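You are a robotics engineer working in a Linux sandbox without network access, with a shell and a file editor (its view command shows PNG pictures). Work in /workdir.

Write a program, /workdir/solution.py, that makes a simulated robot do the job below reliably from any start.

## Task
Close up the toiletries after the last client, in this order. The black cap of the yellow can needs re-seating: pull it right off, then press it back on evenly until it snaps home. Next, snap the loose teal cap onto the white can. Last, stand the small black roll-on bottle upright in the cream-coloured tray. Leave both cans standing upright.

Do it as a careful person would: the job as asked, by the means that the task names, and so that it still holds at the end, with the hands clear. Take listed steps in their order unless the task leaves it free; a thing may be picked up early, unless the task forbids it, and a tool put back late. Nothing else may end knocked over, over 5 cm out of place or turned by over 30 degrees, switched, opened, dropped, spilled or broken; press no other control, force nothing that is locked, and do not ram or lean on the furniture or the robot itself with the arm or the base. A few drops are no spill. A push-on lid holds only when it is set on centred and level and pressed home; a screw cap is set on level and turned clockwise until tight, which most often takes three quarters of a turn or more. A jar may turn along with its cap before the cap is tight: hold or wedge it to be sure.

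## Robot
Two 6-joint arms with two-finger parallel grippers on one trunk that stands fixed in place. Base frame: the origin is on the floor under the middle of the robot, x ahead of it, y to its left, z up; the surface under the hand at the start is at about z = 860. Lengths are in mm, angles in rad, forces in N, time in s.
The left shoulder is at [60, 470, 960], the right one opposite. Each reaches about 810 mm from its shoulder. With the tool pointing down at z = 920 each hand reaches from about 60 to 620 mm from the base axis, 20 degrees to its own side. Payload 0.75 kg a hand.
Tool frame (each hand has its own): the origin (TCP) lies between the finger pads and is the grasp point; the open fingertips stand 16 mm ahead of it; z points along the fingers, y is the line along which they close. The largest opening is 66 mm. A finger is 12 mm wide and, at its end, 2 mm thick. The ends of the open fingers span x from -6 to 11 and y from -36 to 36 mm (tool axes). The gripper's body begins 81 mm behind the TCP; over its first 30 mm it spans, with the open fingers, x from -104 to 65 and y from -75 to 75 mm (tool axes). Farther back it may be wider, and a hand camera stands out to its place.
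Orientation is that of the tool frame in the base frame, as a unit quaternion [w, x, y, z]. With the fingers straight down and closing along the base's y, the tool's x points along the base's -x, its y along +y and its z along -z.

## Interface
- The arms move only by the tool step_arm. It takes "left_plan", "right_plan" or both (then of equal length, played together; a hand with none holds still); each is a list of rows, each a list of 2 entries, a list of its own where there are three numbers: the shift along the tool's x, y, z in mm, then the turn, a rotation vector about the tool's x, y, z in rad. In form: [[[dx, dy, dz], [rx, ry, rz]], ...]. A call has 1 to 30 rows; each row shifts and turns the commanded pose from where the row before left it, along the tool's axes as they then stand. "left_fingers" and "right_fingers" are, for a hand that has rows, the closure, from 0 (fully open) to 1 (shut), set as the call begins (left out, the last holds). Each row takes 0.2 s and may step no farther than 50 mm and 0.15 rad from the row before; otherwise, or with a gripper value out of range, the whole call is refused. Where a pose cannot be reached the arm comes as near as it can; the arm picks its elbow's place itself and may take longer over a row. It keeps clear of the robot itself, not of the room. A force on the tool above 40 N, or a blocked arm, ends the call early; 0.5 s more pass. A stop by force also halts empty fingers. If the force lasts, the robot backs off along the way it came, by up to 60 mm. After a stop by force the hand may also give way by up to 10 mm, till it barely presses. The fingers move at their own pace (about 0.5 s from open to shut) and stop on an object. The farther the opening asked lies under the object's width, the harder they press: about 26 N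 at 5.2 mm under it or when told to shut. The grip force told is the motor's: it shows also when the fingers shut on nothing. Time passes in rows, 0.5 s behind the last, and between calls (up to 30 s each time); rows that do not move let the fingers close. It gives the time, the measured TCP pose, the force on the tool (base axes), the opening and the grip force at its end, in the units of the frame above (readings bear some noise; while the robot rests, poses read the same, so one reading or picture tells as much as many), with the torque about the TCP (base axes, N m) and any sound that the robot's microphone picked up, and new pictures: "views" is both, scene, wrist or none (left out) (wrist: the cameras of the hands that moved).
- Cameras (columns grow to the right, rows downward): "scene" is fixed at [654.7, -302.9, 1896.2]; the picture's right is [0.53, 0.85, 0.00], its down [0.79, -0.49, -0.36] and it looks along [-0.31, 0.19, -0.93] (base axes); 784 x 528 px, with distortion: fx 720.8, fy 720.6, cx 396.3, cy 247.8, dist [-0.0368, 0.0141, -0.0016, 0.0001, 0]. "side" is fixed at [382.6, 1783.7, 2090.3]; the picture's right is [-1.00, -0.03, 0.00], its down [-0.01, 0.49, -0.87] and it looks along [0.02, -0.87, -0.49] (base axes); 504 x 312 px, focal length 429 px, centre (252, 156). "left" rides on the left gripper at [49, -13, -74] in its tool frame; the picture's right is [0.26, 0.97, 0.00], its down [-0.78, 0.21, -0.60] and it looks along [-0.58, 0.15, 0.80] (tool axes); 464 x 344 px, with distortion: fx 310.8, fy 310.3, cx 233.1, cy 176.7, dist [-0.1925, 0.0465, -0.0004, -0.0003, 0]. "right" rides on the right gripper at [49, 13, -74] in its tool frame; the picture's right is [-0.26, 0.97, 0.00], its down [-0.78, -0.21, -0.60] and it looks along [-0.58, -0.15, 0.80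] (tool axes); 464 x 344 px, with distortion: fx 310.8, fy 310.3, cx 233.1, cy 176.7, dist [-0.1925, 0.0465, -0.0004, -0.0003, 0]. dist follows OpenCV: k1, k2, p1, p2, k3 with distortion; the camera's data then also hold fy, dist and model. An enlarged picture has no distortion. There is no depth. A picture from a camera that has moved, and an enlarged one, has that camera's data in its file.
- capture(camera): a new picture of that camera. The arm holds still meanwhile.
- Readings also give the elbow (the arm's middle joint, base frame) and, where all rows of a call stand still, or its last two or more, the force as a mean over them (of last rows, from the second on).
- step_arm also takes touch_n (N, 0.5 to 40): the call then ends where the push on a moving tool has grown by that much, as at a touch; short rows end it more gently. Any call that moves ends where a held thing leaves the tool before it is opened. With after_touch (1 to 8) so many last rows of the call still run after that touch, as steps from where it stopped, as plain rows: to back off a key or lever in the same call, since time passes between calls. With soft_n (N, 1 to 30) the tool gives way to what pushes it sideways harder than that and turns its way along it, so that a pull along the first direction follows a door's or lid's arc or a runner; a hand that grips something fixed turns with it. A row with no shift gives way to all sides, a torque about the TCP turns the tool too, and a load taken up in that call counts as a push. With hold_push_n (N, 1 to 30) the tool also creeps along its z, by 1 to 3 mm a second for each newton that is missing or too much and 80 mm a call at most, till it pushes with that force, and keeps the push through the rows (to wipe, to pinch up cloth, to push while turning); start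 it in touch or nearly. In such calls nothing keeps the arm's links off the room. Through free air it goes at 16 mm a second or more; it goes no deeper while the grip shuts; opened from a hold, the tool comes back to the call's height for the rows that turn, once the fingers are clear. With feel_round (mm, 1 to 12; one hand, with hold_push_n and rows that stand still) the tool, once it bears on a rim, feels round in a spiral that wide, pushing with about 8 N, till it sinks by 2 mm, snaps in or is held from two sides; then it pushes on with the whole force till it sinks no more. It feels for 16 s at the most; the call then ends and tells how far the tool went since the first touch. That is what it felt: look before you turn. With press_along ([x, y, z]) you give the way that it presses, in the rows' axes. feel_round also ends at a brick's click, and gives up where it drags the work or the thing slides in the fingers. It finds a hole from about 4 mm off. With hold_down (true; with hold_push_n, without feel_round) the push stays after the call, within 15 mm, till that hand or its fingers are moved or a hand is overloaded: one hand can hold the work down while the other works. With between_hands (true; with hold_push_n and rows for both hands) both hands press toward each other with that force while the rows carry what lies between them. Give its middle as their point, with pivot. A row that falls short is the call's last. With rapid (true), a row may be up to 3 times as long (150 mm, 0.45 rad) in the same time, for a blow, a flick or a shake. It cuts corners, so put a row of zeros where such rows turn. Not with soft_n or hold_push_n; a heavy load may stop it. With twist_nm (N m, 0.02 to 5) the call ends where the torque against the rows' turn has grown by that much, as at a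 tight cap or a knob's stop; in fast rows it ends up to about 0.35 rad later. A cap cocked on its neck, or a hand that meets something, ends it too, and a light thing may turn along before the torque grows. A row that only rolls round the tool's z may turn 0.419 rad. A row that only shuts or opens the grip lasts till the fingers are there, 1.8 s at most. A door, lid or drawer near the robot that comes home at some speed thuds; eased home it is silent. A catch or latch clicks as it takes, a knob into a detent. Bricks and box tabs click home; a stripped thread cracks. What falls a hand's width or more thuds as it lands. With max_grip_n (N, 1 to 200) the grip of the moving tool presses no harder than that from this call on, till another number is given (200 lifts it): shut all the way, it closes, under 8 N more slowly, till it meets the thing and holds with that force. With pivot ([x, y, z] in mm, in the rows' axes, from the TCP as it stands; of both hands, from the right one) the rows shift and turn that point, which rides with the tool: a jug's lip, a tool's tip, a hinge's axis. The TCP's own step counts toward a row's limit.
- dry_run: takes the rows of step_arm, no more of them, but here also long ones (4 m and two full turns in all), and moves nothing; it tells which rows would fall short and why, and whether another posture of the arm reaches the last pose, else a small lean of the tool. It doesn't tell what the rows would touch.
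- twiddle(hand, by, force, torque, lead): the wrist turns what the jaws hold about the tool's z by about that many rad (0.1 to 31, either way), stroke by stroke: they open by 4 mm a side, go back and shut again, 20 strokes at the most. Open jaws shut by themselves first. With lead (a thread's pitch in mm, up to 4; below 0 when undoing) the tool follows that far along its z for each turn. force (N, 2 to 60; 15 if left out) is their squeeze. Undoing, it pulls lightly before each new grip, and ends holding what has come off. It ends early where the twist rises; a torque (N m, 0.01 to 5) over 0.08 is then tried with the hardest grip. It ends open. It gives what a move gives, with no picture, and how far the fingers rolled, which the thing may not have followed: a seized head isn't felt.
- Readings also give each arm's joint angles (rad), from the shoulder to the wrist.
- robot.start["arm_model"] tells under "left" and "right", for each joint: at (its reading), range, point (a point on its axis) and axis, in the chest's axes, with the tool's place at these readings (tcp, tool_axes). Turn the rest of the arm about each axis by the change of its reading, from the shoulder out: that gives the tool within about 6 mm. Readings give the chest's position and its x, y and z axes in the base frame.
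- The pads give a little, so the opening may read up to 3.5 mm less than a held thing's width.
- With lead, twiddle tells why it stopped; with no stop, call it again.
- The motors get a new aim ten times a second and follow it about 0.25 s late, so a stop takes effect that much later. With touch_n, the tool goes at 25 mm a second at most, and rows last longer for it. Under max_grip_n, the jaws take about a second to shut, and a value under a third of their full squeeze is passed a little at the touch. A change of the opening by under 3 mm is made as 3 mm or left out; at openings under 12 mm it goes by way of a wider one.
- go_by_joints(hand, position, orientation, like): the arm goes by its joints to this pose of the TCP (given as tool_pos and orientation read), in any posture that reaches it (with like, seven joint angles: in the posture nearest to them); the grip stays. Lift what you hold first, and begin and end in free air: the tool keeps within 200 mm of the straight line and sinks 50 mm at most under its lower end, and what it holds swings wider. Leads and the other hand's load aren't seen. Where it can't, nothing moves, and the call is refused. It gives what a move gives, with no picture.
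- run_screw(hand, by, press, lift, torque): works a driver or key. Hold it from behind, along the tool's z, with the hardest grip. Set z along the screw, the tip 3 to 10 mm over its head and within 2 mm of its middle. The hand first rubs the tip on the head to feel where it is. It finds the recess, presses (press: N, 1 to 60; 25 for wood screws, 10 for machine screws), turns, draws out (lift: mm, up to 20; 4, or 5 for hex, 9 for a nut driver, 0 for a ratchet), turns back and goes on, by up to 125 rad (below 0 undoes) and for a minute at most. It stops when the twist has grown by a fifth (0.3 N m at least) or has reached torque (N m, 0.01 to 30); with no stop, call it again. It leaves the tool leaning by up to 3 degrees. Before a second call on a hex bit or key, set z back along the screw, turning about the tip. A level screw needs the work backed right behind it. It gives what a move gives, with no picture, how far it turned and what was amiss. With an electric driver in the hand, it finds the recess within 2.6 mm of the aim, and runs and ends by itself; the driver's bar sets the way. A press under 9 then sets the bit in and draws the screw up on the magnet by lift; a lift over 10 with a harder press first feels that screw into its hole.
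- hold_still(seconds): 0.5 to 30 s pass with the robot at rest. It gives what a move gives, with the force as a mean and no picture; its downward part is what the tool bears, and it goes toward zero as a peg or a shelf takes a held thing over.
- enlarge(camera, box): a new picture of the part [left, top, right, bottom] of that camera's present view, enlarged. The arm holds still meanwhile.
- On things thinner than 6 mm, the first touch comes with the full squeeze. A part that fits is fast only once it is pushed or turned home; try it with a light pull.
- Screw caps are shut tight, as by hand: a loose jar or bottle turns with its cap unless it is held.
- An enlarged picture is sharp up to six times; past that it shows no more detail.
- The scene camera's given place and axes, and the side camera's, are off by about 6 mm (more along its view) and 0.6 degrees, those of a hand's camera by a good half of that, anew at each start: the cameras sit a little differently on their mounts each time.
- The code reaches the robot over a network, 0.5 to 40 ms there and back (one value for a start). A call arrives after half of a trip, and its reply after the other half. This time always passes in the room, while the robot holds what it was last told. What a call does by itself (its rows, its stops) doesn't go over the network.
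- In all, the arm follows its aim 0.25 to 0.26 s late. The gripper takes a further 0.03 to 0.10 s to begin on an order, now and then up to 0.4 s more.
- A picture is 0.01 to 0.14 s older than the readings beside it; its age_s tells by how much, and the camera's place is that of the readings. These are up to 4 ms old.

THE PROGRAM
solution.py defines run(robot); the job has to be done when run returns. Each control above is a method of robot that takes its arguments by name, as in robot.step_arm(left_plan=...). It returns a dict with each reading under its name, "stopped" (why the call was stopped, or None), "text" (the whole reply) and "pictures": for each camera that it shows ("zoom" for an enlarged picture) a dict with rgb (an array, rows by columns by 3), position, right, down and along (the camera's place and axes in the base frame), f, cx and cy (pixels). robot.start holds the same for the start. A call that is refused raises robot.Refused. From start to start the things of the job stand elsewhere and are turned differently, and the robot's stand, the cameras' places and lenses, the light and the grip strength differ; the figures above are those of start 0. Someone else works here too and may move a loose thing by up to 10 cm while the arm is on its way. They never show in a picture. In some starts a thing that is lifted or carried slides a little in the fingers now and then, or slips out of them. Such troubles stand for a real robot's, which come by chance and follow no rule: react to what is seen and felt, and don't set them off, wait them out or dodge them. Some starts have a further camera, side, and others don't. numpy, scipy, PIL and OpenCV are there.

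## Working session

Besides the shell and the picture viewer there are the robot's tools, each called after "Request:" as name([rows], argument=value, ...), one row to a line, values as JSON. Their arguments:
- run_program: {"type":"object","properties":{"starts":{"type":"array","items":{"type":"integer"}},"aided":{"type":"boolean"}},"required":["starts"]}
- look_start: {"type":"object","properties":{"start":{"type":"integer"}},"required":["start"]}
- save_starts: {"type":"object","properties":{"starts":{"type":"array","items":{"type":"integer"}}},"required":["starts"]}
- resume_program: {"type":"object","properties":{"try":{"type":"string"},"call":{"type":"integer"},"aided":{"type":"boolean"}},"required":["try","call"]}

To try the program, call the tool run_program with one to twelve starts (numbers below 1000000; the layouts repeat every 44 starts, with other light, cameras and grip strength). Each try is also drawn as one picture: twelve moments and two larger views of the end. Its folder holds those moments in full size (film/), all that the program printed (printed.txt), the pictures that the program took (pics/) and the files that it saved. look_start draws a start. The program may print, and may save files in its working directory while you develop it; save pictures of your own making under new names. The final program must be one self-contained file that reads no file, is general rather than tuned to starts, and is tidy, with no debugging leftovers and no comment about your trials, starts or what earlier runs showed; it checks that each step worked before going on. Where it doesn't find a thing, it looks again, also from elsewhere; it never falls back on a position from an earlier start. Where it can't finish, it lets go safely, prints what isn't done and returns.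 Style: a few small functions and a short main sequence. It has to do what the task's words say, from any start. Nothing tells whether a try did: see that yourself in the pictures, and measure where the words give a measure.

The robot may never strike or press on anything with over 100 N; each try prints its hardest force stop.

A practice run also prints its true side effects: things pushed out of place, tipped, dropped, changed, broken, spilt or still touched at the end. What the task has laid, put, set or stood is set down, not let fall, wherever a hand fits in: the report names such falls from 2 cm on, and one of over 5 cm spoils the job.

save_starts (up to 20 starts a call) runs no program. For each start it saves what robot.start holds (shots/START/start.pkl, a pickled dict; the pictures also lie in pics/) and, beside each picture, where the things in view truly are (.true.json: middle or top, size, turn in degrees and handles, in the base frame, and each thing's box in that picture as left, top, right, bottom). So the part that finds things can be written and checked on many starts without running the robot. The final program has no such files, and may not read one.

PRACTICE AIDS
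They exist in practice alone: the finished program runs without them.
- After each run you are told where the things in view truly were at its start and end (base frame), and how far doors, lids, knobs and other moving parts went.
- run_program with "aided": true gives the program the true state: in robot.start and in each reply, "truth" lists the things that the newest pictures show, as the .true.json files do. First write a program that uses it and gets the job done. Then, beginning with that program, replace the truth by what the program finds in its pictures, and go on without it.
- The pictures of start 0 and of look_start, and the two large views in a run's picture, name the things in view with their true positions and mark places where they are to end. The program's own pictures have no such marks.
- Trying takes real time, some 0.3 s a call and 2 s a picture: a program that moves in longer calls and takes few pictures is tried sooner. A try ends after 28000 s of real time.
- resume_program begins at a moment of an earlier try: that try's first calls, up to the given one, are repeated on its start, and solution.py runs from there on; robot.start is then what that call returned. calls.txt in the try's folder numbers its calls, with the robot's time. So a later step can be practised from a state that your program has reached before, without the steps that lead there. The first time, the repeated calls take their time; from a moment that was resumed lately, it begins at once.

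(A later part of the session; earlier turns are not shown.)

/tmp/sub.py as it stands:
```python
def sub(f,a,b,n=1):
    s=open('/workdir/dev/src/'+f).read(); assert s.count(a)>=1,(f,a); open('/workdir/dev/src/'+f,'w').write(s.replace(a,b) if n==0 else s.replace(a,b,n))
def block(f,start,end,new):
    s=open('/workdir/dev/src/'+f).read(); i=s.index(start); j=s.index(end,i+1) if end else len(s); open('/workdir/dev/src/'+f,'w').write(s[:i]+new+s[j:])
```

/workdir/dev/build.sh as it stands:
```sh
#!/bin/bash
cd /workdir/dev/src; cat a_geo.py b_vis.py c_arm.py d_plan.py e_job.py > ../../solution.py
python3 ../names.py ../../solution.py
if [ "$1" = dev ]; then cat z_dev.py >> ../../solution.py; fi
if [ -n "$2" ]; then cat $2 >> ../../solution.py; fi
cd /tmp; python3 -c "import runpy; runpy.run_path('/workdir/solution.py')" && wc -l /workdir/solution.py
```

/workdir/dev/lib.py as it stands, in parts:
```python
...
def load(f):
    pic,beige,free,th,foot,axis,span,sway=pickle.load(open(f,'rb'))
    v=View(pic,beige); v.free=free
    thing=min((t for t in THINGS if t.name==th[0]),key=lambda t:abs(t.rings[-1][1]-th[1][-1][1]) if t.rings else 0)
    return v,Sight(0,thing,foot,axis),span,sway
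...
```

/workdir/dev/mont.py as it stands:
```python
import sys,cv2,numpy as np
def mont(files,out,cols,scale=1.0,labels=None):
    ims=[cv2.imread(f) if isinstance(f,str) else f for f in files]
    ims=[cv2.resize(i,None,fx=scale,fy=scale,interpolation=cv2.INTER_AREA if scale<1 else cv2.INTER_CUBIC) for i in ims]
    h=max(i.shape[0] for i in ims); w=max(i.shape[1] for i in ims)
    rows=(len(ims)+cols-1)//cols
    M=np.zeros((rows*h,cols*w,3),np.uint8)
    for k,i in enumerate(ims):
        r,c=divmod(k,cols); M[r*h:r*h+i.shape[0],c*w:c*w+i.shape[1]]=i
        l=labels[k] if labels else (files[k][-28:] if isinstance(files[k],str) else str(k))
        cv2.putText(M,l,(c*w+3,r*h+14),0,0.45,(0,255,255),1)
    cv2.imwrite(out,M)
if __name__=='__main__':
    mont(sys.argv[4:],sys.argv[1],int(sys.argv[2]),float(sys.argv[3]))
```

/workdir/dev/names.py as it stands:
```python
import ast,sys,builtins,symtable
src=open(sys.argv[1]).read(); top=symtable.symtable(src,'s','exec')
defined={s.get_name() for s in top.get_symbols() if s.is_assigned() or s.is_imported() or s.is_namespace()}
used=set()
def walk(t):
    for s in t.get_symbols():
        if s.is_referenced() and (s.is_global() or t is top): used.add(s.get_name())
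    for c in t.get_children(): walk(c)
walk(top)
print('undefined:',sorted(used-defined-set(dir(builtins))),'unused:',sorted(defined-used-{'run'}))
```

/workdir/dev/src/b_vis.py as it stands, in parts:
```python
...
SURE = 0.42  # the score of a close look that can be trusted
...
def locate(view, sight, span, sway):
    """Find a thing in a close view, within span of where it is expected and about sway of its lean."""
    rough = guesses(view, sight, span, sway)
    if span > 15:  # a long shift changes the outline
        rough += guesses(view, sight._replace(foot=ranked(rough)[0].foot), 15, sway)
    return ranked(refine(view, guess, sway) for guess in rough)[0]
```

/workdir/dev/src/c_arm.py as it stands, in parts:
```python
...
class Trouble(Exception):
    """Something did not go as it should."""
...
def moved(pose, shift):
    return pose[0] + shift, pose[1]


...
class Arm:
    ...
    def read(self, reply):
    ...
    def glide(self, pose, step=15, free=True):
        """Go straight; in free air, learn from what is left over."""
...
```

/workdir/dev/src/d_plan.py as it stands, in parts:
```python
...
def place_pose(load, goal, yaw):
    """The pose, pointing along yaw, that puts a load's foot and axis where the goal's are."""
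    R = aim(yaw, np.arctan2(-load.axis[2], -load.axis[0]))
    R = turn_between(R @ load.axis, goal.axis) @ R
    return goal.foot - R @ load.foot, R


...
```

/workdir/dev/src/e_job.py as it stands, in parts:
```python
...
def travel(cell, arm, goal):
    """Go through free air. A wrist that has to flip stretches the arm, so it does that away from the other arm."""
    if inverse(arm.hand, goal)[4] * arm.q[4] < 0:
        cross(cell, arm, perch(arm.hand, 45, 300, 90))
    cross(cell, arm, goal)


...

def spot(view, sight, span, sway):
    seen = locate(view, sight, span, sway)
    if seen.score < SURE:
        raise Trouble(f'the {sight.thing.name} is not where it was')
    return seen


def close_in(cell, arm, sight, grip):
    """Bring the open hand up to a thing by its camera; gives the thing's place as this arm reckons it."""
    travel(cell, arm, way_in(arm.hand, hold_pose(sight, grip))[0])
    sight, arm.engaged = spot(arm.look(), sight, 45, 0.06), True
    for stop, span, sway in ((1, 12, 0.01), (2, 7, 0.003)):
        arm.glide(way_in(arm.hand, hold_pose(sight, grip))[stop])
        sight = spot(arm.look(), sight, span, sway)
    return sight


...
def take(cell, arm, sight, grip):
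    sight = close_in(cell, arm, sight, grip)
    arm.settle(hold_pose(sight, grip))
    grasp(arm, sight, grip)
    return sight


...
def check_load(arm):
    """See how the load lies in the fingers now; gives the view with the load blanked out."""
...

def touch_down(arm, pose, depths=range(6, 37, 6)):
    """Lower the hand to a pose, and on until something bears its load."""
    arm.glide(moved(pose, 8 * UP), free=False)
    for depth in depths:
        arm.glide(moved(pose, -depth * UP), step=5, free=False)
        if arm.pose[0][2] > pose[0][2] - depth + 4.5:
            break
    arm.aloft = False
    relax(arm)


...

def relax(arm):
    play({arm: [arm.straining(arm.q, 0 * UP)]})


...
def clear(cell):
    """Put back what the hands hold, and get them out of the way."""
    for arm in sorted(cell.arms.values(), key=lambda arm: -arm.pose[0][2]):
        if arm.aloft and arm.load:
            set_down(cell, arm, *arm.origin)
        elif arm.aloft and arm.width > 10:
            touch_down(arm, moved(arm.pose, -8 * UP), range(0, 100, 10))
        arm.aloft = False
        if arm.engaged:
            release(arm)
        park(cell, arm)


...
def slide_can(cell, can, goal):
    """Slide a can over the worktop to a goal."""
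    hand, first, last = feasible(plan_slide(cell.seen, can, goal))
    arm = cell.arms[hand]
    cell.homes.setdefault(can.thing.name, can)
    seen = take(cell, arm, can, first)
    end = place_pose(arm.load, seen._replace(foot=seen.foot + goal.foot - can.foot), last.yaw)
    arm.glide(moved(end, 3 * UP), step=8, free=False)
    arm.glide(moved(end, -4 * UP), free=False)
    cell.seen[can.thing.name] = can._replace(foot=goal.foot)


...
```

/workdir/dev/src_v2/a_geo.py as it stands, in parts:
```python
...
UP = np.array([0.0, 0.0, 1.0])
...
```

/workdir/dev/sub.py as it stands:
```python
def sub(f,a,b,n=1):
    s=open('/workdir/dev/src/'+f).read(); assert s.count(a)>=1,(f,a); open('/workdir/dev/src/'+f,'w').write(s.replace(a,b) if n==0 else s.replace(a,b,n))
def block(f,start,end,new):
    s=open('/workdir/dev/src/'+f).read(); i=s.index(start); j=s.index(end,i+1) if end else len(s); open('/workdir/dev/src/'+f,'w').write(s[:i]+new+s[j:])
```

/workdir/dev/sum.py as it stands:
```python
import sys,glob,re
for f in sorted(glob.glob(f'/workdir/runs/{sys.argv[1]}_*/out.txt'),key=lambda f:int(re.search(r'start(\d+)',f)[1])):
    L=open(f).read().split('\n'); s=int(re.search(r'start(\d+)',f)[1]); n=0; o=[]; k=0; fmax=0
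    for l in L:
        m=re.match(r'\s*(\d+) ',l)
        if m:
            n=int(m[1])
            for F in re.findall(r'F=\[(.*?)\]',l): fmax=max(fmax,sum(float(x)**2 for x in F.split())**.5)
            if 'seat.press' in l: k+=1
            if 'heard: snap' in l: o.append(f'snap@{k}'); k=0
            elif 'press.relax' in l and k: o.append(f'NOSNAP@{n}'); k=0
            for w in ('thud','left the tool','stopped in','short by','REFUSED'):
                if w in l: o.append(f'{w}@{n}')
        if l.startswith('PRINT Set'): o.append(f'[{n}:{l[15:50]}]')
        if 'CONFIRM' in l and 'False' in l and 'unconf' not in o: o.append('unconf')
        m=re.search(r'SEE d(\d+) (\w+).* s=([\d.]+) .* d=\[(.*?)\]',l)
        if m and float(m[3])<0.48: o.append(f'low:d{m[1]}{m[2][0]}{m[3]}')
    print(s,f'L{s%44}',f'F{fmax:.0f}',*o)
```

```bash
cd /workdir; cat > /tmp/p.py <<'E'
exec(open('/workdir/dev/sub.py').read())
sub('e_job.py',"""    for depth in depths:
        arm.glide(moved(pose, -depth * UP), step=5, free=False)
""","""    for depth in depths:
        if arm.width < 10:
            break
        arm.glide(moved(pose, -depth * UP), step=5, free=False)
""")
sub('e_job.py',"elif arm.aloft and arm.width > 10:","elif arm.aloft:  # what has slid may still hang in the fingers")
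E
python3 /tmp/p.py; sed -i 's/float(m\[3\])<0.48/float(m[3])<0.44/' dev/sum.py; dev/build.sh dev; cp -r dev/src dev/src_v3
```

```text
undefined: [] unused: []
1306 /workdir/solution.py
```

Request:
run_program(starts=[72,88,89,90,91,92,93,94,95,96,97,98], aided=true)

```text
start 72: the program ran to its end; ended at 228 s after 154 calls; force stops 0; side effects: none; picture: runs/029_start72/film.png
truly, at the start (base frame, mm): mousse can middle [537.0, -92.0, 950.0], turned 163.0 degrees; dry shampoo can middle [451.0, -29.0, 950.0], turned 68.0 degrees; roll on bottle middle [301.0, -357.0, 904.0], turned -172.0 degrees; sorting tray top [508.0, -268.0, 864.0], turned 163.0 degrees; dry shampoo cap middle [390.0, 180.0, 884.0], turned -90.0 degrees; mousse cap middle [537.0, -92.0, 1035.0], turned 163.0 degrees; sorting tray middle [508.0, -268.0, 882.0], turned 163.0 degrees; bath sponge middle [400.0, -500.0, 876.0]; wax tin middle [620.0, 200.0, 895.0], turned -90.0 degrees; rechargeable battery middle [630.0, 38.0, 885.0], turned -90.0 degrees; rechargeable battery middle [630.0, -26.0, 885.0], turned -90.0 degrees
truly, at the end (base frame, mm): mousse can middle [541.0, -94.0, 950.0], turned 164.0 degrees; dry shampoo can middle [451.0, -29.0, 950.0], turned 68.0 degrees; roll on bottle middle [518.0, -272.0, 908.0], turned -174.0 degrees; sorting tray top [508.0, -268.0, 864.0], turned 163.0 degrees; dry shampoo cap middle [451.0, -29.0, 1035.0], turned -80.0 degrees
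truly, parts that move: battery charger switch turns from 0 (shut) to 20 (open) degrees: 0 at the start, 0 to 0 on the way, 0 at the end; water flosser switch turns from 0 (shut) to 20 (open) degrees: -0 at the start, -0 to -0 on the way, -0 at the end; charger contact spring slides from 0 (shut) to 5 (open) mm: -0 at the start, -0 to -0 on the way, -0 at the end; wax warmer dial turns from 0 (shut) to 240 (open) degrees: 0 at the start, 0 to 0 on the way, 0 at the end; lipstick drawer slides from 0 (shut) to 400 (open) mm: 0 at the start, 0 to 0 on the way, 0 at the end
All done

start 88: the program ran to its end; ended at 226 s after 156 calls; force stops 0; side effects: none; picture: runs/029_start88/film.png
truly, at the start (base frame, mm): mousse can middle [574.0, -105.0, 950.0], turned 141.0 degrees; dry shampoo can middle [540.0, 73.0, 950.0], turned -65.0 degrees; roll on bottle middle [465.0, -360.0, 904.0], turned 82.0 degrees; sorting tray top [395.0, -156.0, 864.0], turned 103.0 degrees; bath sponge middle [400.0, -450.0, 876.0]; dry shampoo cap middle [390.0, 230.0, 884.0], turned -90.0 degrees; mousse cap middle [574.0, -105.0, 1035.0], turned 141.0 degrees; sorting tray middle [395.0, -156.0, 882.0], turned 103.0 degrees; glass cloth middle [652.0, -482.0, 863.0], its own corners [[534.0, -376.0, 863.0], [544.0, -593.0, 863.0], [763.0, -584.0, 863.0], [754.0, -367.0, 863.0]], 100% lying open; rechargeable battery middle [630.0, 88.0, 885.0], turned -90.0 degrees; rechargeable battery middle [630.0, 24.0, 885.0], turned -90.0 degrees
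truly, at the end (base frame, mm): mousse can middle [578.0, -103.0, 950.0], turned 141.0 degrees; dry shampoo can middle [540.0, 73.0, 950.0], turned -65.0 degrees; roll on bottle middle [398.0, -160.0, 908.0], turned 120.0 degrees; sorting tray top [395.0, -156.0, 864.0], turned 103.0 degrees; sorting tray middle [395.0, -156.0, 882.0], turned 103.0 degrees
truly, parts that move: water flosser switch turns from 0 (shut) to 20 (open) degrees: -0 at the start, -0 to -0 on the way, -0 at the end; battery charger switch turns from 0 (shut) to 20 (open) degrees: 0 at the start, 0 to 0 on the way, 0 at the end; wax warmer dial turns from 0 (shut) to 240 (open) degrees: 0 at the start, 0 to 0 on the way, 0 at the end; charger contact spring slides from 0 (shut) to 5 (open) mm: -0 at the start, -0 to -0 on the way, -0 at the end
All done

start 89: the program ran to its end; ended at 143 s after 119 calls; force stops 0; side effects: none; picture: runs/029_start89/film.png
truly, at the start (base frame, mm): mousse can middle [563.0, -109.0, 950.0], turned 6.0 degrees; dry shampoo can middle [412.0, 149.0, 950.0], turned -72.0 degrees; roll on bottle middle [361.0, -334.0, 904.0], turned -107.0 degrees; sorting tray top [346.0, -145.0, 864.0], turned 47.0 degrees; bath sponge middle [400.0, -450.0, 876.0]; dry shampoo cap middle [390.0, 230.0, 884.0], turned -90.0 degrees; sorting tray middle [346.0, -145.0, 882.0], turned 47.0 degrees; mousse cap middle [563.0, -109.0, 1035.0], turned 6.0 degrees; glass cloth middle [652.0, -482.0, 863.0], its own corners [[534.0, -376.0, 863.0], [544.0, -593.0, 863.0], [763.0, -584.0, 863.0], [754.0, -367.0, 863.0]], 100% lying open; rechargeable battery middle [630.0, 88.0, 885.0], turned -90.0 degrees
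truly, at the end (base frame, mm): mousse can middle [564.0, -108.0, 950.0], turned 6.0 degrees; dry shampoo can middle [410.0, 150.0, 950.0], turned -72.0 degrees; roll on bottle middle [350.0, -144.0, 908.0], turned -103.0 degrees; sorting tray top [346.0, -145.0, 864.0], turned 47.0 degrees; dry shampoo cap middle [410.0, 150.0, 1035.0], turned -76.0 degrees; sorting tray middle [346.0, -145.0, 882.0], turned 47.0 degrees
truly, parts that move: battery charger switch turns from 0 (shut) to 20 (open) degrees: 0 at the start, 0 to 0 on the way, 0 at the end; wax warmer dial turns from 0 (shut) to 240 (open) degrees: 0 at the start, 0 to 0 on the way, 0 at the end; charger contact spring slides from 0 (shut) to 5 (open) mm: -0 at the start, -0 to -0 on the way, -0 at the end; water flosser switch turns from 0 (shut) to 20 (open) degrees: -0 at the start, -0 to -0 on the way, -0 at the end; lipstick drawer slides from 0 (shut) to 400 (open) mm: 0 at the start, 0 to 0 on the way, 0 at the end; battery drawer slides from 0 (shut) to 400 (open) mm: 0 at the start, 0 to 0 on the way, 0 at the end
All done

start 90: the program ran to its end; ended at 218 s after 153 calls; force stops 0; side effects: none; picture: runs/029_start90/film.png
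truly, at the start (base frame, mm): mousse can middle [511.0, -78.0, 950.0], turned 68.0 degrees; dry shampoo can middle [506.0, 45.0, 950.0], turned 116.0 degrees; roll on bottle middle [262.0, -512.0, 904.0], turned -151.0 degrees; sorting tray top [496.0, -322.0, 864.0], turned -178.0 degrees; mousse cap middle [511.0, -78.0, 1035.0], turned 68.0 degrees; sorting tray middle [496.0, -322.0, 882.0], turned -178.0 degrees; pumice stone middle [580.0, 590.0, 872.0], turned -75.0 degrees; teal gel nail stand middle [580.0, 350.0, 873.0], turned -90.0 degrees; red gel nail stand middle [630.0, 450.0, 873.0], turned -90.0 degrees; dry shampoo cap middle [390.0, 130.0, 884.0], turned -90.0 degrees; bath sponge middle [400.0, -550.0, 876.0]
truly, at the end (base frame, mm): mousse can middle [512.0, -78.0, 950.0], turned 66.0 degrees; dry shampoo can middle [504.0, 45.0, 950.0], turned 115.0 degrees; roll on bottle middle [500.0, -324.0, 908.0], turned -79.0 degrees; sorting tray top [496.0, -322.0, 864.0], turned -177.0 degrees
truly, parts that move: battery charger switch turns from 0 (shut) to 20 (open) degrees: 0 at the start, 0 to 0 on the way, 0 at the end; wax warmer dial turns from 0 (shut) to 240 (open) degrees: 0 at the start, 0 to 0 on the way, 0 at the end; charger contact spring slides from 0 (shut) to 5 (open) mm: -0 at the start, -0 to -0 on the way, -0 at the end
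All done

start 91: the program ran to its end; ended at 190 s after 146 calls; force stops 0; side effects: none; picture: runs/029_start91/film.png
truly, at the start (base frame, mm): mousse can middle [475.0, 0.0, 950.0], turned 138.0 degrees; dry shampoo can middle [528.0, 115.0, 950.0], turned 163.0 degrees; roll on bottle middle [484.0, -339.0, 904.0], turned -1.0 degrees; sorting tray top [492.0, -204.0, 864.0], turned -92.0 degrees; bath sponge middle [450.0, -450.0, 876.0]; mousse cap middle [475.0, 0.0, 1035.0], turned 138.0 degrees; dry shampoo cap middle [440.0, 230.0, 884.0], turned -90.0 degrees; sorting tray middle [492.0, -204.0, 882.0], turned -92.0 degrees; glass cloth middle [702.0, -482.0, 863.0], its own corners [[584.0, -376.0, 863.0], [594.0, -593.0, 863.0], [813.0, -584.0, 863.0], [804.0, -367.0, 863.0]], 100% lying open
truly, at the end (base frame, mm): mousse can middle [474.0, 0.0, 950.0], turned 138.0 degrees; dry shampoo can middle [528.0, 113.0, 950.0], turned 164.0 degrees; roll on bottle middle [501.0, -203.0, 908.0], turned -56.0 degrees; sorting tray top [492.0, -204.0, 864.0], turned -92.0 degrees
truly, parts that move: wax warmer dial turns from 0 (shut) to 240 (open) degrees: 0 at the start, 0 to 0 on the way, 0 at the end; battery charger switch turns from 0 (shut) to 20 (open) degrees: 0 at the start, 0 to 0 on the way, 0 at the end; charger contact spring slides from 0 (shut) to 5 (open) mm: -0 at the start, -0 to -0 on the way, -0 at the end; water flosser switch turns from 0 (shut) to 20 (open) degrees: -0 at the start, -0 to -0 on the way, -0 at the end
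Setback: the roll-on is not where it was
Setback: the roll-on is not where it was
All done

start 92: the program ran to its end; ended at 148 s after 116 calls; force stops 0; side effects: none; picture: runs/029_start92/film.png
truly, at the start (base frame, mm): mousse can middle [476.0, 21.0, 950.0], turned 56.0 degrees; dry shampoo can middle [575.0, 84.0, 950.0], turned 6.0 degrees; roll on bottle middle [351.0, -544.0, 904.0], turned 45.0 degrees; sorting tray top [384.0, -277.0, 864.0], turned -103.0 degrees; mousse cap middle [476.0, 21.0, 1035.0], turned 56.0 degrees; sorting tray middle [384.0, -277.0, 882.0], turned -103.0 degrees; dry shampoo cap middle [440.0, 180.0, 884.0], turned -90.0 degrees; bath sponge middle [450.0, -500.0, 876.0]
truly, at the end (base frame, mm): mousse can middle [476.0, 21.0, 950.0], turned 55.0 degrees; dry shampoo can middle [575.0, 84.0, 950.0], turned 6.0 degrees; roll on bottle middle [387.0, -278.0, 908.0], turned 92.0 degrees; sorting tray top [384.0, -277.0, 864.0], turned -103.0 degrees; sorting tray middle [384.0, -277.0, 882.0], turned -103.0 degrees
truly, parts that move: battery charger switch turns from 0 (shut) to 20 (open) degrees: 0 at the start, 0 to 0 on the way, 0 at the end; wax warmer dial turns from 0 (shut) to 240 (open) degrees: 0 at the start, 0 to 0 on the way, 0 at the end; charger contact spring slides from 0 (shut) to 5 (open) mm: -0 at the start, -0 to -0 on the way, -0 at the end; lipstick drawer slides from 0 (shut) to 400 (open) mm: 0 at the start, 0 to 0 on the way, 0 at the end
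All done

start 93: the program ran to its end; ended at 208 s after 157 calls; force stops 0; side effects: none; picture: runs/029_start93/film.png
truly, at the start (base frame, mm): mousse can middle [592.0, -96.0, 950.0], turned -179.0 degrees; dry shampoo can middle [592.0, 98.0, 950.0], turned 9.0 degrees; roll on bottle middle [386.0, -344.0, 904.0], turned -73.0 degrees; sorting tray top [554.0, -265.0, 864.0], turned -41.0 degrees; dry shampoo cap middle [440.0, 180.0, 884.0], turned -90.0 degrees; mousse cap middle [592.0, -96.0, 1035.0], turned -179.0 degrees; sorting tray middle [554.0, -265.0, 882.0], turned -41.0 degrees; bath sponge middle [450.0, -500.0, 876.0]
truly, at the end (base frame, mm): mousse can middle [591.0, -95.0, 950.0], turned -178.0 degrees; dry shampoo can middle [591.0, 95.0, 950.0], turned 9.0 degrees; roll on bottle middle [559.0, -260.0, 908.0], turned -80.0 degrees; sorting tray top [554.0, -265.0, 864.0], turned -41.0 degrees
truly, parts that move: battery charger switch turns from 0 (shut) to 20 (open) degrees: 0 at the start, 0 to 0 on the way, 0 at the end; water flosser switch turns from 0 (shut) to 20 (open) degrees: -0 at the start, -0 to -0 on the way, -0 at the end; charger contact spring slides from 0 (shut) to 5 (open) mm: -0 at the start, -0 to -0 on the way, -0 at the end; wax warmer dial turns from 0 (shut) to 240 (open) degrees: 0 at the start, 0 to 0 on the way, 0 at the end
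All done

start 94: the program ran to its end; ended at 147 s after 118 calls; force stops 0; side effects: none; picture: runs/029_start94/film.png
truly, at the start (base frame, mm): mousse can middle [553.0, -1.0, 950.0], turned 48.0 degrees; dry shampoo can middle [603.0, 177.0, 950.0], turned 1.0 degrees; roll on bottle middle [483.0, -300.0, 904.0], turned -24.0 degrees; sorting tray top [461.0, -163.0, 864.0], turned 88.0 degrees; bath sponge middle [500.0, -450.0, 876.0]; mousse cap middle [553.0, -1.0, 1035.0], turned 48.0 degrees; dry shampoo cap middle [490.0, 230.0, 884.0], turned -90.0 degrees; sorting tray middle [461.0, -163.0, 882.0], turned 88.0 degrees
truly, at the end (base frame, mm): mousse can middle [554.0, -1.0, 950.0], turned 48.0 degrees; dry shampoo can middle [604.0, 178.0, 950.0], turned 1.0 degrees; roll on bottle middle [469.0, -168.0, 908.0], turned -79.0 degrees; sorting tray top [461.0, -163.0, 864.0], turned 88.0 degrees
truly, parts that move: wax warmer dial turns from 0 (shut) to 240 (open) degrees: 0 at the start, 0 to 0 on the way, 0 at the end; battery charger switch turns from 0 (shut) to 20 (open) degrees: 0 at the start, 0 to 0 on the way, 0 at the end; charger contact spring slides from 0 (shut) to 5 (open) mm: -0 at the start, -0 to -0 on the way, -0 at the end; water flosser switch turns from 0 (shut) to 20 (open) degrees: -0 at the start, -0 to -0 on the way, -0 at the end
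All done

start 95: the program ran to its end; ended at 300 s after 195 calls; force stops 0; side effects: none; picture: runs/029_start95/film.png
truly, at the start (base frame, mm): mousse can middle [614.0, -135.0, 950.0], turned 141.0 degrees; dry shampoo can middle [630.0, 22.0, 950.0], turned 36.0 degrees; roll on bottle middle [387.0, -474.0, 904.0], turned -153.0 degrees; sorting tray top [428.0, -260.0, 864.0], turned 163.0 degrees; sorting tray middle [428.0, -260.0, 882.0], turned 163.0 degrees; mousse cap middle [614.0, -135.0, 1035.0], turned 141.0 degrees; dry shampoo cap middle [490.0, 180.0, 884.0], turned -90.0 degrees; bath sponge middle [500.0, -500.0, 876.0]
truly, at the end (base frame, mm): mousse can middle [614.0, -135.0, 950.0], turned 142.0 degrees; dry shampoo can middle [632.0, 21.0, 950.0], turned 45.0 degrees; roll on bottle middle [438.0, -252.0, 908.0], turned -120.0 degrees; sorting tray top [428.0, -260.0, 864.0], turned 163.0 degrees
truly, parts that move: battery charger switch turns from 0 (shut) to 20 (open) degrees: 0 at the start, 0 to 0 on the way, 0 at the end; water flosser switch turns from 0 (shut) to 20 (open) degrees: -0 at the start, -0 to -0 on the way, -0 at the end; wax warmer dial turns from 0 (shut) to 240 (open) degrees: 0 at the start, 0 to 0 on the way, 0 at the end; charger contact spring slides from 0 (shut) to 5 (open) mm: -0 at the start, -0 to -0 on the way, -0 at the end; lipstick drawer slides from 0 (shut) to 400 (open) mm: 0 at the start, 0 to 0 on the way, 0 at the end
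All done

start 96: the program ran to its end; ended at 135 s after 117 calls; force stops 0; side effects: none; picture: runs/029_start96/film.png
truly, at the start (base frame, mm): mousse can middle [418.0, -55.0, 950.0], turned 1.0 degrees; dry shampoo can middle [464.0, 66.0, 950.0], turned 111.0 degrees; roll on bottle middle [319.0, -400.0, 904.0], turned -127.0 degrees; sorting tray top [497.0, -287.0, 864.0], turned 43.0 degrees; mousse cap middle [418.0, -55.0, 1035.0], turned 1.0 degrees; dry shampoo cap middle [390.0, 130.0, 884.0], turned -90.0 degrees; sorting tray middle [497.0, -287.0, 882.0], turned 43.0 degrees; wax tin middle [620.0, 150.0, 895.0], turned -90.0 degrees; rechargeable battery middle [630.0, -12.0, 885.0], turned -90.0 degrees
truly, at the end (base frame, mm): mousse can middle [418.0, -55.0, 950.0], turned 1.0 degrees; dry shampoo can middle [464.0, 66.0, 950.0], turned 111.0 degrees; roll on bottle middle [504.0, -281.0, 908.0], turned -118.0 degrees; sorting tray top [497.0, -287.0, 864.0], turned 43.0 degrees; mousse cap middle [418.0, -55.0, 1036.0], turned 2.0 degrees; dry shampoo cap middle [464.0, 66.0, 1035.0], turned -68.0 degrees
truly, parts that move: battery charger switch turns from 0 (shut) to 20 (open) degrees: 0 at the start, 0 to 0 on the way, 0 at the end; wax warmer dial turns from 0 (shut) to 240 (open) degrees: 0 at the start, 0 to 0 on the way, 0 at the end; water flosser switch turns from 0 (shut) to 20 (open) degrees: -0 at the start, -0 to -0 on the way, -0 at the end
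All done

start 97: the program ran to its end; ended at 231 s after 157 calls; force stops 0; side effects: none; picture: runs/029_start97/film.png
truly, at the start (base frame, mm): mousse can middle [591.0, -56.0, 950.0], turned 23.0 degrees; dry shampoo can middle [472.0, 71.0, 950.0], turned -96.0 degrees; roll on bottle middle [315.0, -544.0, 904.0], turned 147.0 degrees; sorting tray top [381.0, -252.0, 864.0], turned -160.0 degrees; sorting tray middle [381.0, -252.0, 882.0], turned -160.0 degrees; mousse cap middle [591.0, -56.0, 1035.0], turned 23.0 degrees; dry shampoo cap middle [440.0, 180.0, 884.0], turned -90.0 degrees; bath sponge middle [450.0, -500.0, 876.0]; teal gel nail stand middle [630.0, 400.0, 873.0], turned -90.0 degrees
truly, at the end (base frame, mm): mousse can middle [591.0, -56.0, 950.0], turned 25.0 degrees; dry shampoo can middle [472.0, 71.0, 950.0], turned -95.0 degrees; roll on bottle middle [386.0, -248.0, 908.0], turned -166.0 degrees; sorting tray top [381.0, -252.0, 864.0], turned -160.0 degrees; dry shampoo cap middle [472.0, 71.0, 1035.0], turned -73.0 degrees; sorting tray middle [381.0, -252.0, 882.0], turned -160.0 degrees
truly, parts that move: battery charger switch turns from 0 (shut) to 20 (open) degrees: 0 at the start, 0 to 0 on the way, 0 at the end; wax warmer dial turns from 0 (shut) to 240 (open) degrees: 0 at the start, 0 to 0 on the way, 0 at the end; charger contact spring slides from 0 (shut) to 5 (open) mm: -0 at the start, -0 to -0 on the way, -0 at the end; lipstick drawer slides from 0 (shut) to 400 (open) mm: 0 at the start, 0 to 0 on the way, 0 at the end
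All done

start 98: the program ran to its end; ended at 212 s after 165 calls; force stops 0; side effects: none; picture: runs/029_start98/film.png
truly, at the start (base frame, mm): mousse can middle [523.0, -78.0, 950.0], turned -51.0 degrees; dry shampoo can middle [514.0, 35.0, 950.0], turned -110.0 degrees; roll on bottle middle [262.0, -359.0, 904.0], turned 158.0 degrees; sorting tray top [515.0, -291.0, 864.0], turned 78.0 degrees; mousse cap middle [523.0, -78.0, 1035.0], turned -51.0 degrees; dry shampoo cap middle [390.0, 180.0, 884.0], turned -90.0 degrees; sorting tray middle [515.0, -291.0, 882.0], turned 78.0 degrees; teal gel nail stand middle [580.0, 400.0, 873.0], turned -90.0 degrees; pumice stone middle [580.0, 640.0, 872.0], turned -75.0 degrees; red gel nail stand middle [630.0, 500.0, 873.0], turned -90.0 degrees; nail polish bottle middle [610.0, 300.0, 896.0], turned -70.0 degrees
truly, at the end (base frame, mm): mousse can middle [526.0, -80.0, 950.0], turned -53.0 degrees; dry shampoo can middle [518.0, 35.0, 950.0], turned -108.0 degrees; roll on bottle middle [519.0, -287.0, 908.0], turned -158.0 degrees; sorting tray top [515.0, -291.0, 864.0], turned 78.0 degrees
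truly, parts that move: battery charger switch turns from 0 (shut) to 20 (open) degrees: 0 at the start, 0 to 0 on the way, 0 at the end; charger contact spring slides from 0 (shut) to 5 (open) mm: -0 at the start, -0 to -0 on the way, -0 at the end; wax warmer dial turns from 0 (shut) to 240 (open) degrees: 0 at the start, 0 to 0 on the way, 0 at the end; lipstick drawer slides from 0 (shut) to 400 (open) mm: 0 at the start, 0 to 0 on the way, 0 at the end; water flosser switch turns from 0 (shut) to 20 (open) degrees: -0 at the start, -0 to -0 on the way, -0 at the end
All done
```

```bash
cd /workdir; python3 dev/sum.py 029; for s in 90 91; do grep -E "SEE.*roll|SURVEY|TRUE.*Ro|PRINT|heard" runs/029_start$s/out.txt | cut -c1-170 | sed 's/  */ /g' | tail -24; echo; done
```

```text
72 L28 F29 snap@3 snap@3
88 L0 F34 snap@4 snap@4
89 L1 F29 snap@4 snap@4
90 L2 F27 snap@2 low:d30w0.43 snap@3
91 L3 F29 snap@4 snap@3 low:d26r0.35 [101:the roll-on is not where it was] low:d29r0.39 [114:the roll-on is not where it was] low:d32r0.43 low:d33r0.35 low:d37r0.26 low:d38r0.37 low:d39r0.21 low:d40r0.36 low:d41r0.22 low:d42r0.27
92 L4 F31 snap@4 snap@4
93 L5 F32 snap@4 snap@4
94 L6 F30 snap@5 snap@3
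95 L7 F34 snap@4 snap@2
96 L8 F31 snap@2 snap@3
97 L9 F25 snap@3 low:d29w0.41 snap@4
98 L10 F29 snap@2 snap@3
 TRUE Y(511,-78,z860,t0) W(506,45,z860,t0) Ro(262,-512,z860,t0) Bc(511,-78,z1011,t0) Tr(496,-322,z860,t0) Tc(390,130,z860,t0)
 SURVEY tray [ 518. -311.] 0.71 | yellow can* [530. -69.] 0.61 | white can [524. 55.] 0.54 | roll-on [ 281. -498.] 0.41 | teal cap [410. 143.] 0.64 |
 SURVEY tray [ 518. -311.] 0.71 | yellow can* [439. -66.] 0.59 | white can [524. 55.] 0.54 | roll-on [ 281. -498.] 0.41 | teal cap [410. 143.] 0.64 |
 44 reseat.pull_off t=75 l [432.9 -68.5 961.3] q5=-0.39 F=[ 3. -3. 11.] w=47.9 r [ 421.8 -73.6 1044.8] q5=0.47 F=[ 2. 0. -7.] w=53.8 heard: pop
 55 seat.press t=84 r [ 419.4 -75. 1035.1] q5=0.47 F=[ 6. 8. 14.] w=53.8 heard: snap
 SURVEY tray [ 518. -311.] 0.71 | yellow can* [439. -68.] 0.59 | white can [524. 55.] 0.54 | roll-on [ 281. -498.] 0.41 | teal cap [410. 141.] 0.64 |
 SURVEY tray [ 518. -311.] 0.71 | yellow can* [531. -69.] 0.62 | white can [524. 55.] 0.54 | roll-on [ 281. -498.] 0.41 | teal cap [410. 143.] 0.64 |
121 seat.press t=179 l [ 506.3 51. 1039.2] q5=0.70 F=[ 4. -5. 15.] w=52.9 heard: snap
 SURVEY tray [ 518. -311.] 0.71 | white can* [522. 55.] 0.68 | yellow can* [530. -69.] 0.61 | roll-on [ 281. -498.] 0.41 |
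 SEE d31 roll-on s=0.60 top=[ 266.5 -513.9 924. ] d=[-14.3 -15.7 1. ] tilt=[ 0.1 -0.8]
 SEE d32 roll-on s=0.54 top=[ 263.7 -512.8 923.8] d=[-2.8 1.1 -0.2] tilt=[ 0.2 -0.4]
 SEE d33 roll-on s=0.47 top=[ 262.1 -512.5 924. ] d=[-1.6 0.3 0.2] tilt=[ 0.3 -0.4]
 TRUE Ro(262,-511,z876,t0)
 SEE d34 roll-on s=0.54 top=[ 262. -512.4 939.1] d=[ 1.1 -0.6 -0.5] tilt=[0.8 1.2]
 TRUE Ro(499,-324,z930,t2) Tc(504,45,z1011,t0)
 SEE d35 roll-on s=0.59 top=[ 499.9 -324.5 993.7] d=[-0.1 -0.3 -0.7] tilt=[ 0.7 -0.5]
 TRUE Ro(500,-324,z864,t0)
 SURVEY white can* [522. 55.] 0.68 | yellow can* [531. -69.] 0.61 | tray [ 518. -313.] 0.50 | roll-on [ 518. -314.] 0.50 |
PRINT All done

 SEE d28 roll-on s=0.49 top=[ 484.9 -334.3 921.3] d=[-1.3 3.4 -0.5] tilt=[-1.8 2.4]
 SEE d29 roll-on s=0.39 top=[ 483.4 -335.2 925.2] d=[-1.6 -0.9 3.9] tilt=[-1.8 2.4]
PRINT Setback: the roll-on is not where it was
 SURVEY tray [ 495. -218.] 0.76 | yellow can* [474. -13.] 0.60 | roll-on [ 484. -352.] 0.57 | white can* [527. 100.] 0.51 |
 SEE d30 roll-on s=0.51 top=[ 485.2 -338.3 922.8] d=[ 1.7 14. -0.2] tilt=[-1.1 1.6]
 SEE d31 roll-on s=0.50 top=[ 485. -334.6 921.6] d=[-0.2 3.6 -1.3] tilt=[-1.2 1.8]
 SEE d32 roll-on s=0.43 top=[ 483.8 -335.6 925.2] d=[-1.3 -1. 3.6] tilt=[-1.2 1.8]
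 TRUE Ro(483,-339,z871,t1)
 SEE d33 roll-on s=0.35 top=[ 482.7 -335.5 938.3] d=[-1.3 -0.8 1.5] tilt=[-0.6 1.8]
 SEE d34 roll-on s=0.54 top=[ 482.7 -337. 935.2] d=[-1.3 -2.2 -1.7] tilt=[-0.9 -0.1]
 TRUE Ro(483,-339,z889,t1)
 SEE d35 roll-on s=0.49 top=[ 482.1 -336.9 952.5] d=[ 0.1 0.2 -0.3] tilt=[-1.4 -0.2]
 SEE d36 roll-on s=0.49 top=[ 482.1 -337. 952.6] d=[ 0.1 0.2 -0.2] tilt=[-1.4 -0.3]
 SEE d37 roll-on s=0.26 top=[ 483. -330.7 950.3] d=[ 0.8 3.1 -2.4] tilt=[-1.2 6.4]
 SEE d38 roll-on s=0.37 top=[ 483.1 -334.4 952.2] d=[1.5 6.1 0. ] tilt=[-5.3 -9. ]
 SEE d39 roll-on s=0.21 top=[ 485.1 -314.5 936.7] d=[ 2.6 16. -15.4] tilt=[-2. 20.]
 SEE d40 roll-on s=0.36 top=[ 481.4 -340. 958.5] d=[-0.1 3.7 7.4] tilt=[ -2.8 -19. ]
 SEE d41 roll-on s=0.22 top=[ 490.5 -309. 938.1] d=[ 7.8 18.3 -12.8] tilt=[ 4.5 27.8]
 SEE d42 roll-on s=0.27 top=[ 481.1 -339.7 947.8] d=[-0.1 6.9 -1.6] tilt=[ -0.6 -28. ]
 TRUE Ro(495,-204,z930,t2) Tc(528,113,z1011,t0)
 SEE d43 roll-on s=0.51 top=[ 494.8 -201.1 994.4] d=[-0.1 -0.1 0.2] tilt=[-0.8 1.7]
 TRUE Ro(501,-203,z864,t0)
 SURVEY tray [ 495. -217.] 0.60 | yellow can* [474. -13.] 0.60 | roll-on [ 499. -215.] 0.68 | white can* [527. 100.] 0.50 |
PRINT All done
```

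```bash
cd /workdir; python3 dev/mont.py /tmp/m.png 3 0.75 runs/029_start91/d25.jpg runs/029_start91/d26.jpg runs/029_start91/d32.jpg runs/029_start91/d34.jpg runs/029_start90/d30.jpg runs/029_start97/d29.jpg
```

```text
(no output)
```

View /tmp/m.png

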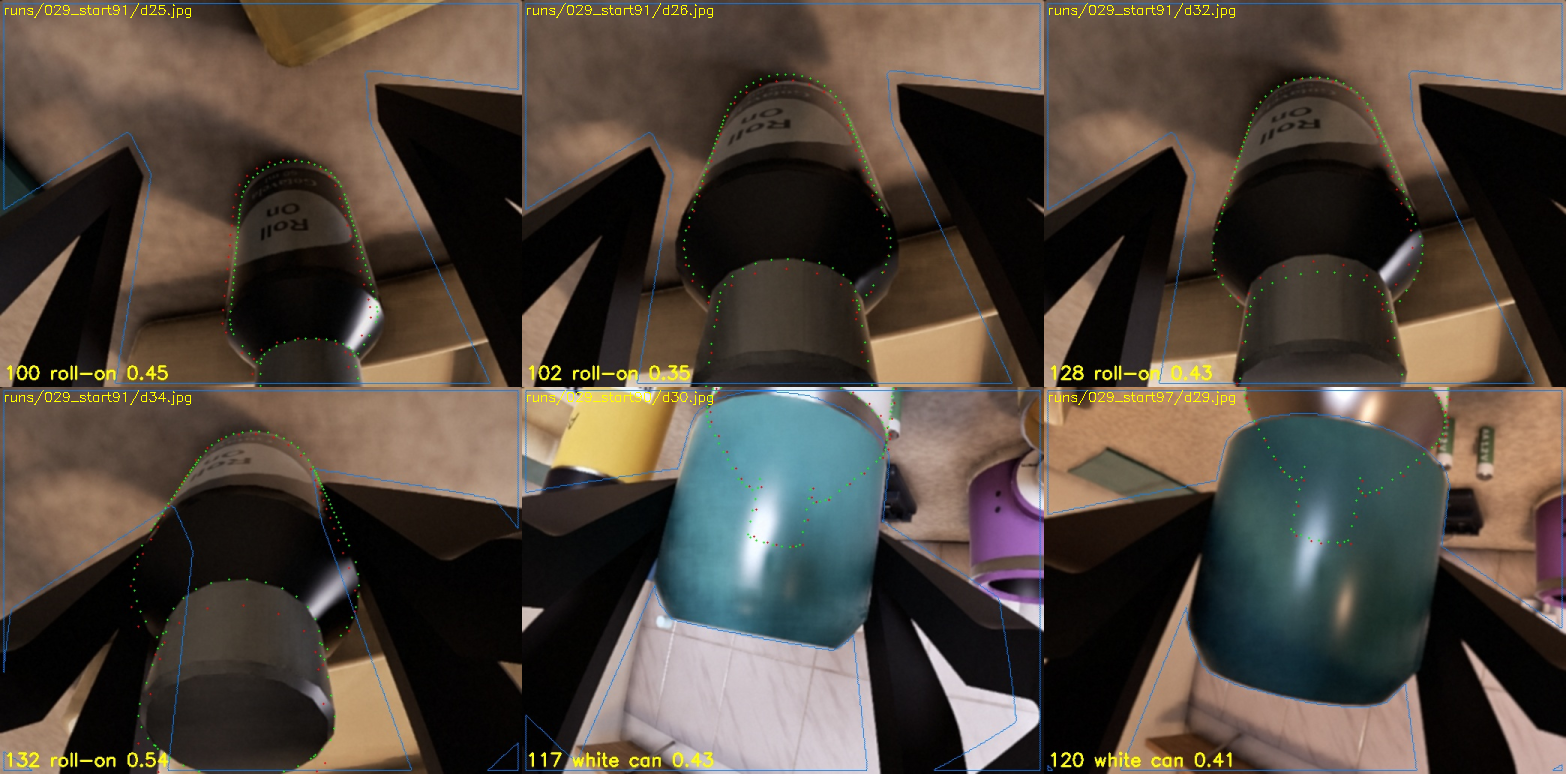

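```bash
cd /workdir; cat > /tmp/p.py <<'E'
exec(open('/workdir/dev/sub.py').read())
block('e_job.py','def spot(','def close_in(','''def spot(view, sight, span, sway):
    """Find a thing about where it is expected, if need be by a wider search."""
    for search in ((span, sway), (span + 10, sway + 0.06)):
        seen = locate(view, sight, *search)
        if seen.score > SURE:
            return seen
    raise Trouble(f'the {sight.thing.name} is not where it was')


''')
sub('e_job.py',"""    cell.homes.setdefault(can.thing.name, can)
    seen = take(cell, arm, can, first)
""","""    seen = take(cell, arm, can, first)
    cell.homes.setdefault(can.thing.name, can)
""")
block('e_job.py','def touch_down(','def relax(','''def lower(arm, pose, depths):
    """Lower the hand to ever greater depths below a pose; tells whether something came to bear its load."""
    for depth in depths:
        if arm.width > 10:
            arm.glide(moved(pose, -depth * UP), step=8, free=False)
            if arm.pose[0][2] > pose[0][2] - depth + (4.5 if depth > 0 else 7):
                return True
    return False


def set_down(cell, arm, goal, yaw):
    """Carry the load to over a goal, and lower it there until it is borne."""
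    travel(cell, arm, moved(place_pose(arm.load, goal, yaw), 70 * UP))
    check_load(arm)
    pose = place_pose(arm.load, goal, yaw)
    if lower(arm, pose, (-28, -8)):
        arm.glide(moved(pose, 70 * UP))
        raise Trouble(f'something is in the way of the {goal.thing.name}')
    lower(arm, pose, range(6, 37, 6))
    arm.aloft = False


''')
sub('e_job.py',"            touch_down(arm, moved(arm.pose, -8 * UP), range(0, 100, 10))","            lower(arm, arm.pose, range(0, 110, 10))")
E
python3 /tmp/p.py; grep -n "touch_down\|relax(" dev/src/e_job.py; for f in runs/029_*/out.txt; do grep -A3 -m1 "SEE.*roll-on.*" /dev/null; tail -22 $f | grep -E "glide|relax" | head -4 | sed -E 's/.*r \[([^]]*)\].*F=(\[[^]]*\]).*(e=.*)/\1 \2 \3/' | tr '\n' '|' | sed 's/  */ /g' | cut -c1-250; echo; done | head -14
```

```text
213:def relax(arm):
218:    relax(arm)
251:    relax(arm)
 302.5 -356.8 903. [-10. -5. -1.] e=[ 0.3 -0.5 -0.5] r=0.3| 304.3 -356.4 919.3 [ -0. -0. -11.] e=[-0.5 -0.5 -2. ] r=0.5| 304.5 -356.2 975.4 [ -1. -1. -11.] e=[0.2 0.2 0.1] r=0.1| 516.9 -271.4 911.4 [4. 2. 5.] e=[ 0.9 0.7 -5.7] r=0.2|

 463.4 -360.6 902.1 [-14. -3. -1.] e=[-0.4 -1. -0.4] r=0.3| 464.2 -360.8 917.1 [ 2. -0. -11.] e=[-0.2 -0.4 -3. ] r=0.6| 464.9 -360.8 972.5 [ 1. -1. -9.] e=[ 0.7 0. -0.5] r=0.3| 395.3 -163.5 912. [1. 1. 5.] e=[-0.4 -0.7 -3.1] r=0.3|

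 362.6 -330. 899.9 [-12. -5. 1.] e=[ 0.1 1.6 -0.6] r=0.5| 361.4 -330.7 915.3 [ -0. 0. -11.] e=[-1.4 -2. -2.5] r=0.9| 361. -330.9 967. [ 1. 0. -11.] e=[-0.4 -0.2 -1.7] r=0.0| 352. -140.8 908.6 [2. 1. 6.] e=[ 0.9 -0.4 -1.6] r=0.6|

 261.6 -512.6 918.4 [ 3. -1. -11.] e=[-1.3 0.7 -2.4] r=0.5| 260.7 -512.2 972.5 [ 2. 0. -10.] e=[-0.9 0.4 -0.7] r=0.5| 499.5 -325.2 912.9 [ 1. -0. 5.] e=[ 0.7 -0.3 -3.1] r=0.4| 500.6 -324.4 906.9 [ 8. 1. 19.] e=[1.8 0.5 4.9] r=0.7|

 482.7 -335.6 975.6 [ -0. 0. -11.] e=[ 0.3 0.1 -0.3] r=0.2| 497.3 -199.6 913.3 [4. 2. 6.] e=[ 0.6 1.6 -4.4] r=0.5| 498.4 -199.5 908.4 [16. 8. 17.] e=[1.7 1.7 4.7] r=0.7|140 touch_down.relax t=183 r [ 498.4 -199.5 908.7] q5=1.42 F=[-16. -10. -6.] w=39

 351.9 -544.3 902.3 [-12. 2. 1.] e=[ 0.7 0.4 -0.2] r=0.2| 351.8 -544.5 917.5 [ 3. 1. -12.] e=[-1.6 0.4 -3. ] r=0.7| 351.9 -545.5 971.7 [ 1. -2. -11.] e=[ 0.1 -1. -0.9] r=0.6| 384.7 -277.8 913.2 [2. 0. 6.] e=[-0. 0.1 -1.4] r=0.3|

 386.5 -340.2 902.8 [-14. -4. -0.] e=[-0.5 0.5 -0.6] r=0.2| 387.7 -338.8 917.4 [ -1. -0. -11.] e=[-0.4 0.5 -3.3] r=0.7| 386.7 -339.5 975.1 [ -0. 0. -11.] e=[-1. -0.7 1.3] r=0.1| 557.7 -257.1 910.7 [4. 3. 6.] e=[ 0.1 0.8 -5. ] r=0.3|
```

```bash
cd /workdir; dev/build.sh dev; dev/lg 025_start4 20 45 | cut -c1-170
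```

```text
undefined: [] unused: []
1310 /workdir/solution.py
 20 _run.fingers t=27 r [362.1 -251.9 983.1] q5=0.40 F=[8 4 -5] w=65.7
 21 glide t=28 r [361.8 -251.9 1032.9] q5=0.53 F=[4 -0 -10] w=65.7 e=[-0.3 0 -0.2] r=0.4
DROPPED 1.0
 22 jump t=29 r [360.9 -251.7 1149.8] q5=0.86 F=[2 1 -8] w=65.7 e=[-0.9 0.2 -0.2]
 23 jump t=31 r [59.8 -184.3 1149.6] q5=1.85 F=[1 -11 -12] w=65.7 e=[-0.2 0.7 -0.4]
 TRUE Ro(337,-256,z860,t90) Tr(382,-277,z860,t0)
 CONFIRM scene white can [568.2 90.8 860] 0.37 True
 SURVEY yellow can* [468 25] 0.65 | tray [375 -278] 0.54 | white can [568 91] 0.37 | roll-on [377 -252] LIES 180 0.47 | teal cap [431 185] 0.61 |
 PLAN plan_righting (26.9 ([295 -50 860][0 0 1] right h44/y180/p34 h44/y41/p34))
 26 jump t=51 r [333 -247.2 1148.3] q5=1.38 F=[6 12 9] w=65.7 e=[-0.2 1.4 -1.3]
 27 jump t=52 r [334.9 -249.4 980.9] q5=0.88 F=[0 0 6] w=65.7 e=[1.7 -0.8 -0.1]
 SEE d04 roll-on s=0.71 top=[312.5 -251.1 878.2] d=[-1.7 1 -2.8] tilt=[-57.2 -3.2]
 29 glide t=55 r [331.3 -252.4 932.6] q5=0.71 F=[-0 2 8] w=65.7 e=[-0.2 2 -0.2] r=0.2
 TRUE Ro(437,-259,z860,t90) Tr(385,-277,z860,t0)
 SEE d05 roll-on s=0.33 top=[312.3 -241 893.5] d=[-0.2 10.1 15.3] tilt=[-57.2 -3.2]
PRINT Setback: the roll-on is not where it was
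 31 release.relax t=56 r [331.1 -253.2 931.4] q5=0.70 F=[-1 -3 -4] w=65.7
 32 release.fingers t=57 r [331.2 -253.1 931.6] q5=0.70 F=[-1 -2 -3] w=65.7
 33 glide t=59 r [294.2 -256.7 989.4] q5=0.94 F=[3 1 -11] w=65.7 e=[0.9 -1.3 -1] r=0.2
 34 jump t=60 r [292.9 -254.6 1148.8] q5=1.42 F=[1 2 -9] w=65.7 e=[-1.3 2.1 -1.2]
 35 jump t=62 r [60.5 -184.8 1149.5] q5=1.85 F=[1 -11 -11] w=65.7 e=[0.5 0.2 -0.5]
 CONFIRM scene white can [568.2 90.8 860] 0.37 True
 SURVEY tray [377 -277] 0.67 | yellow can* [469 26] 0.65 | white can [568 91] 0.37 | roll-on [471 -279] LIES 150 0.45 | teal cap [431 185] 0.59 |
 PLAN plan_righting (26.9 ([296 -50 860][0 0 1] right h44/y150/p34 h44/y41/p34))
 38 jump t=79 r [436.5 -250.6 1147.7] q5=1.60 F=[-12 -11 -9] w=65.7 e=[0.7 1.3 -1.8]
 39 jump t=80 r [436.8 -252.3 979.5] q5=1.13 F=[1 2 6] w=65.7 e=[1 -0.4 -1.5]
 SEE d06 roll-on s=0.72 top=[417.8 -246.2 881] d=[1.5 1.6 0] tilt=[-51.6 24.6]
 41 glide t=83 r [429 -260.8 934.8] q5=0.96 F=[2 2 8] w=65.7 e=[-2 0.3 -2.5] r=0.4
 SEE d07 roll-on s=0.69 top=[417.4 -248.5 883.5] d=[-0.3 -2.3 2.4] tilt=[-51.7 24.5]
 43 glide t=84 r [428.5 -265.7 928.1] q5=0.93 F=[1 3 5] w=65.7 e=[-0.6 0.4 -1.6] r=0.2
 44 glide t=86 r [425.9 -275.4 893.1] q5=0.84 F=[2 4 8] w=65.7 e=[3.2 1.7 4.4] r=0.3
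 45 grasp.fingers t=88 r [427.3 -277.4 893.2] q5=0.84 F=[3 1 6] w=40.1
```

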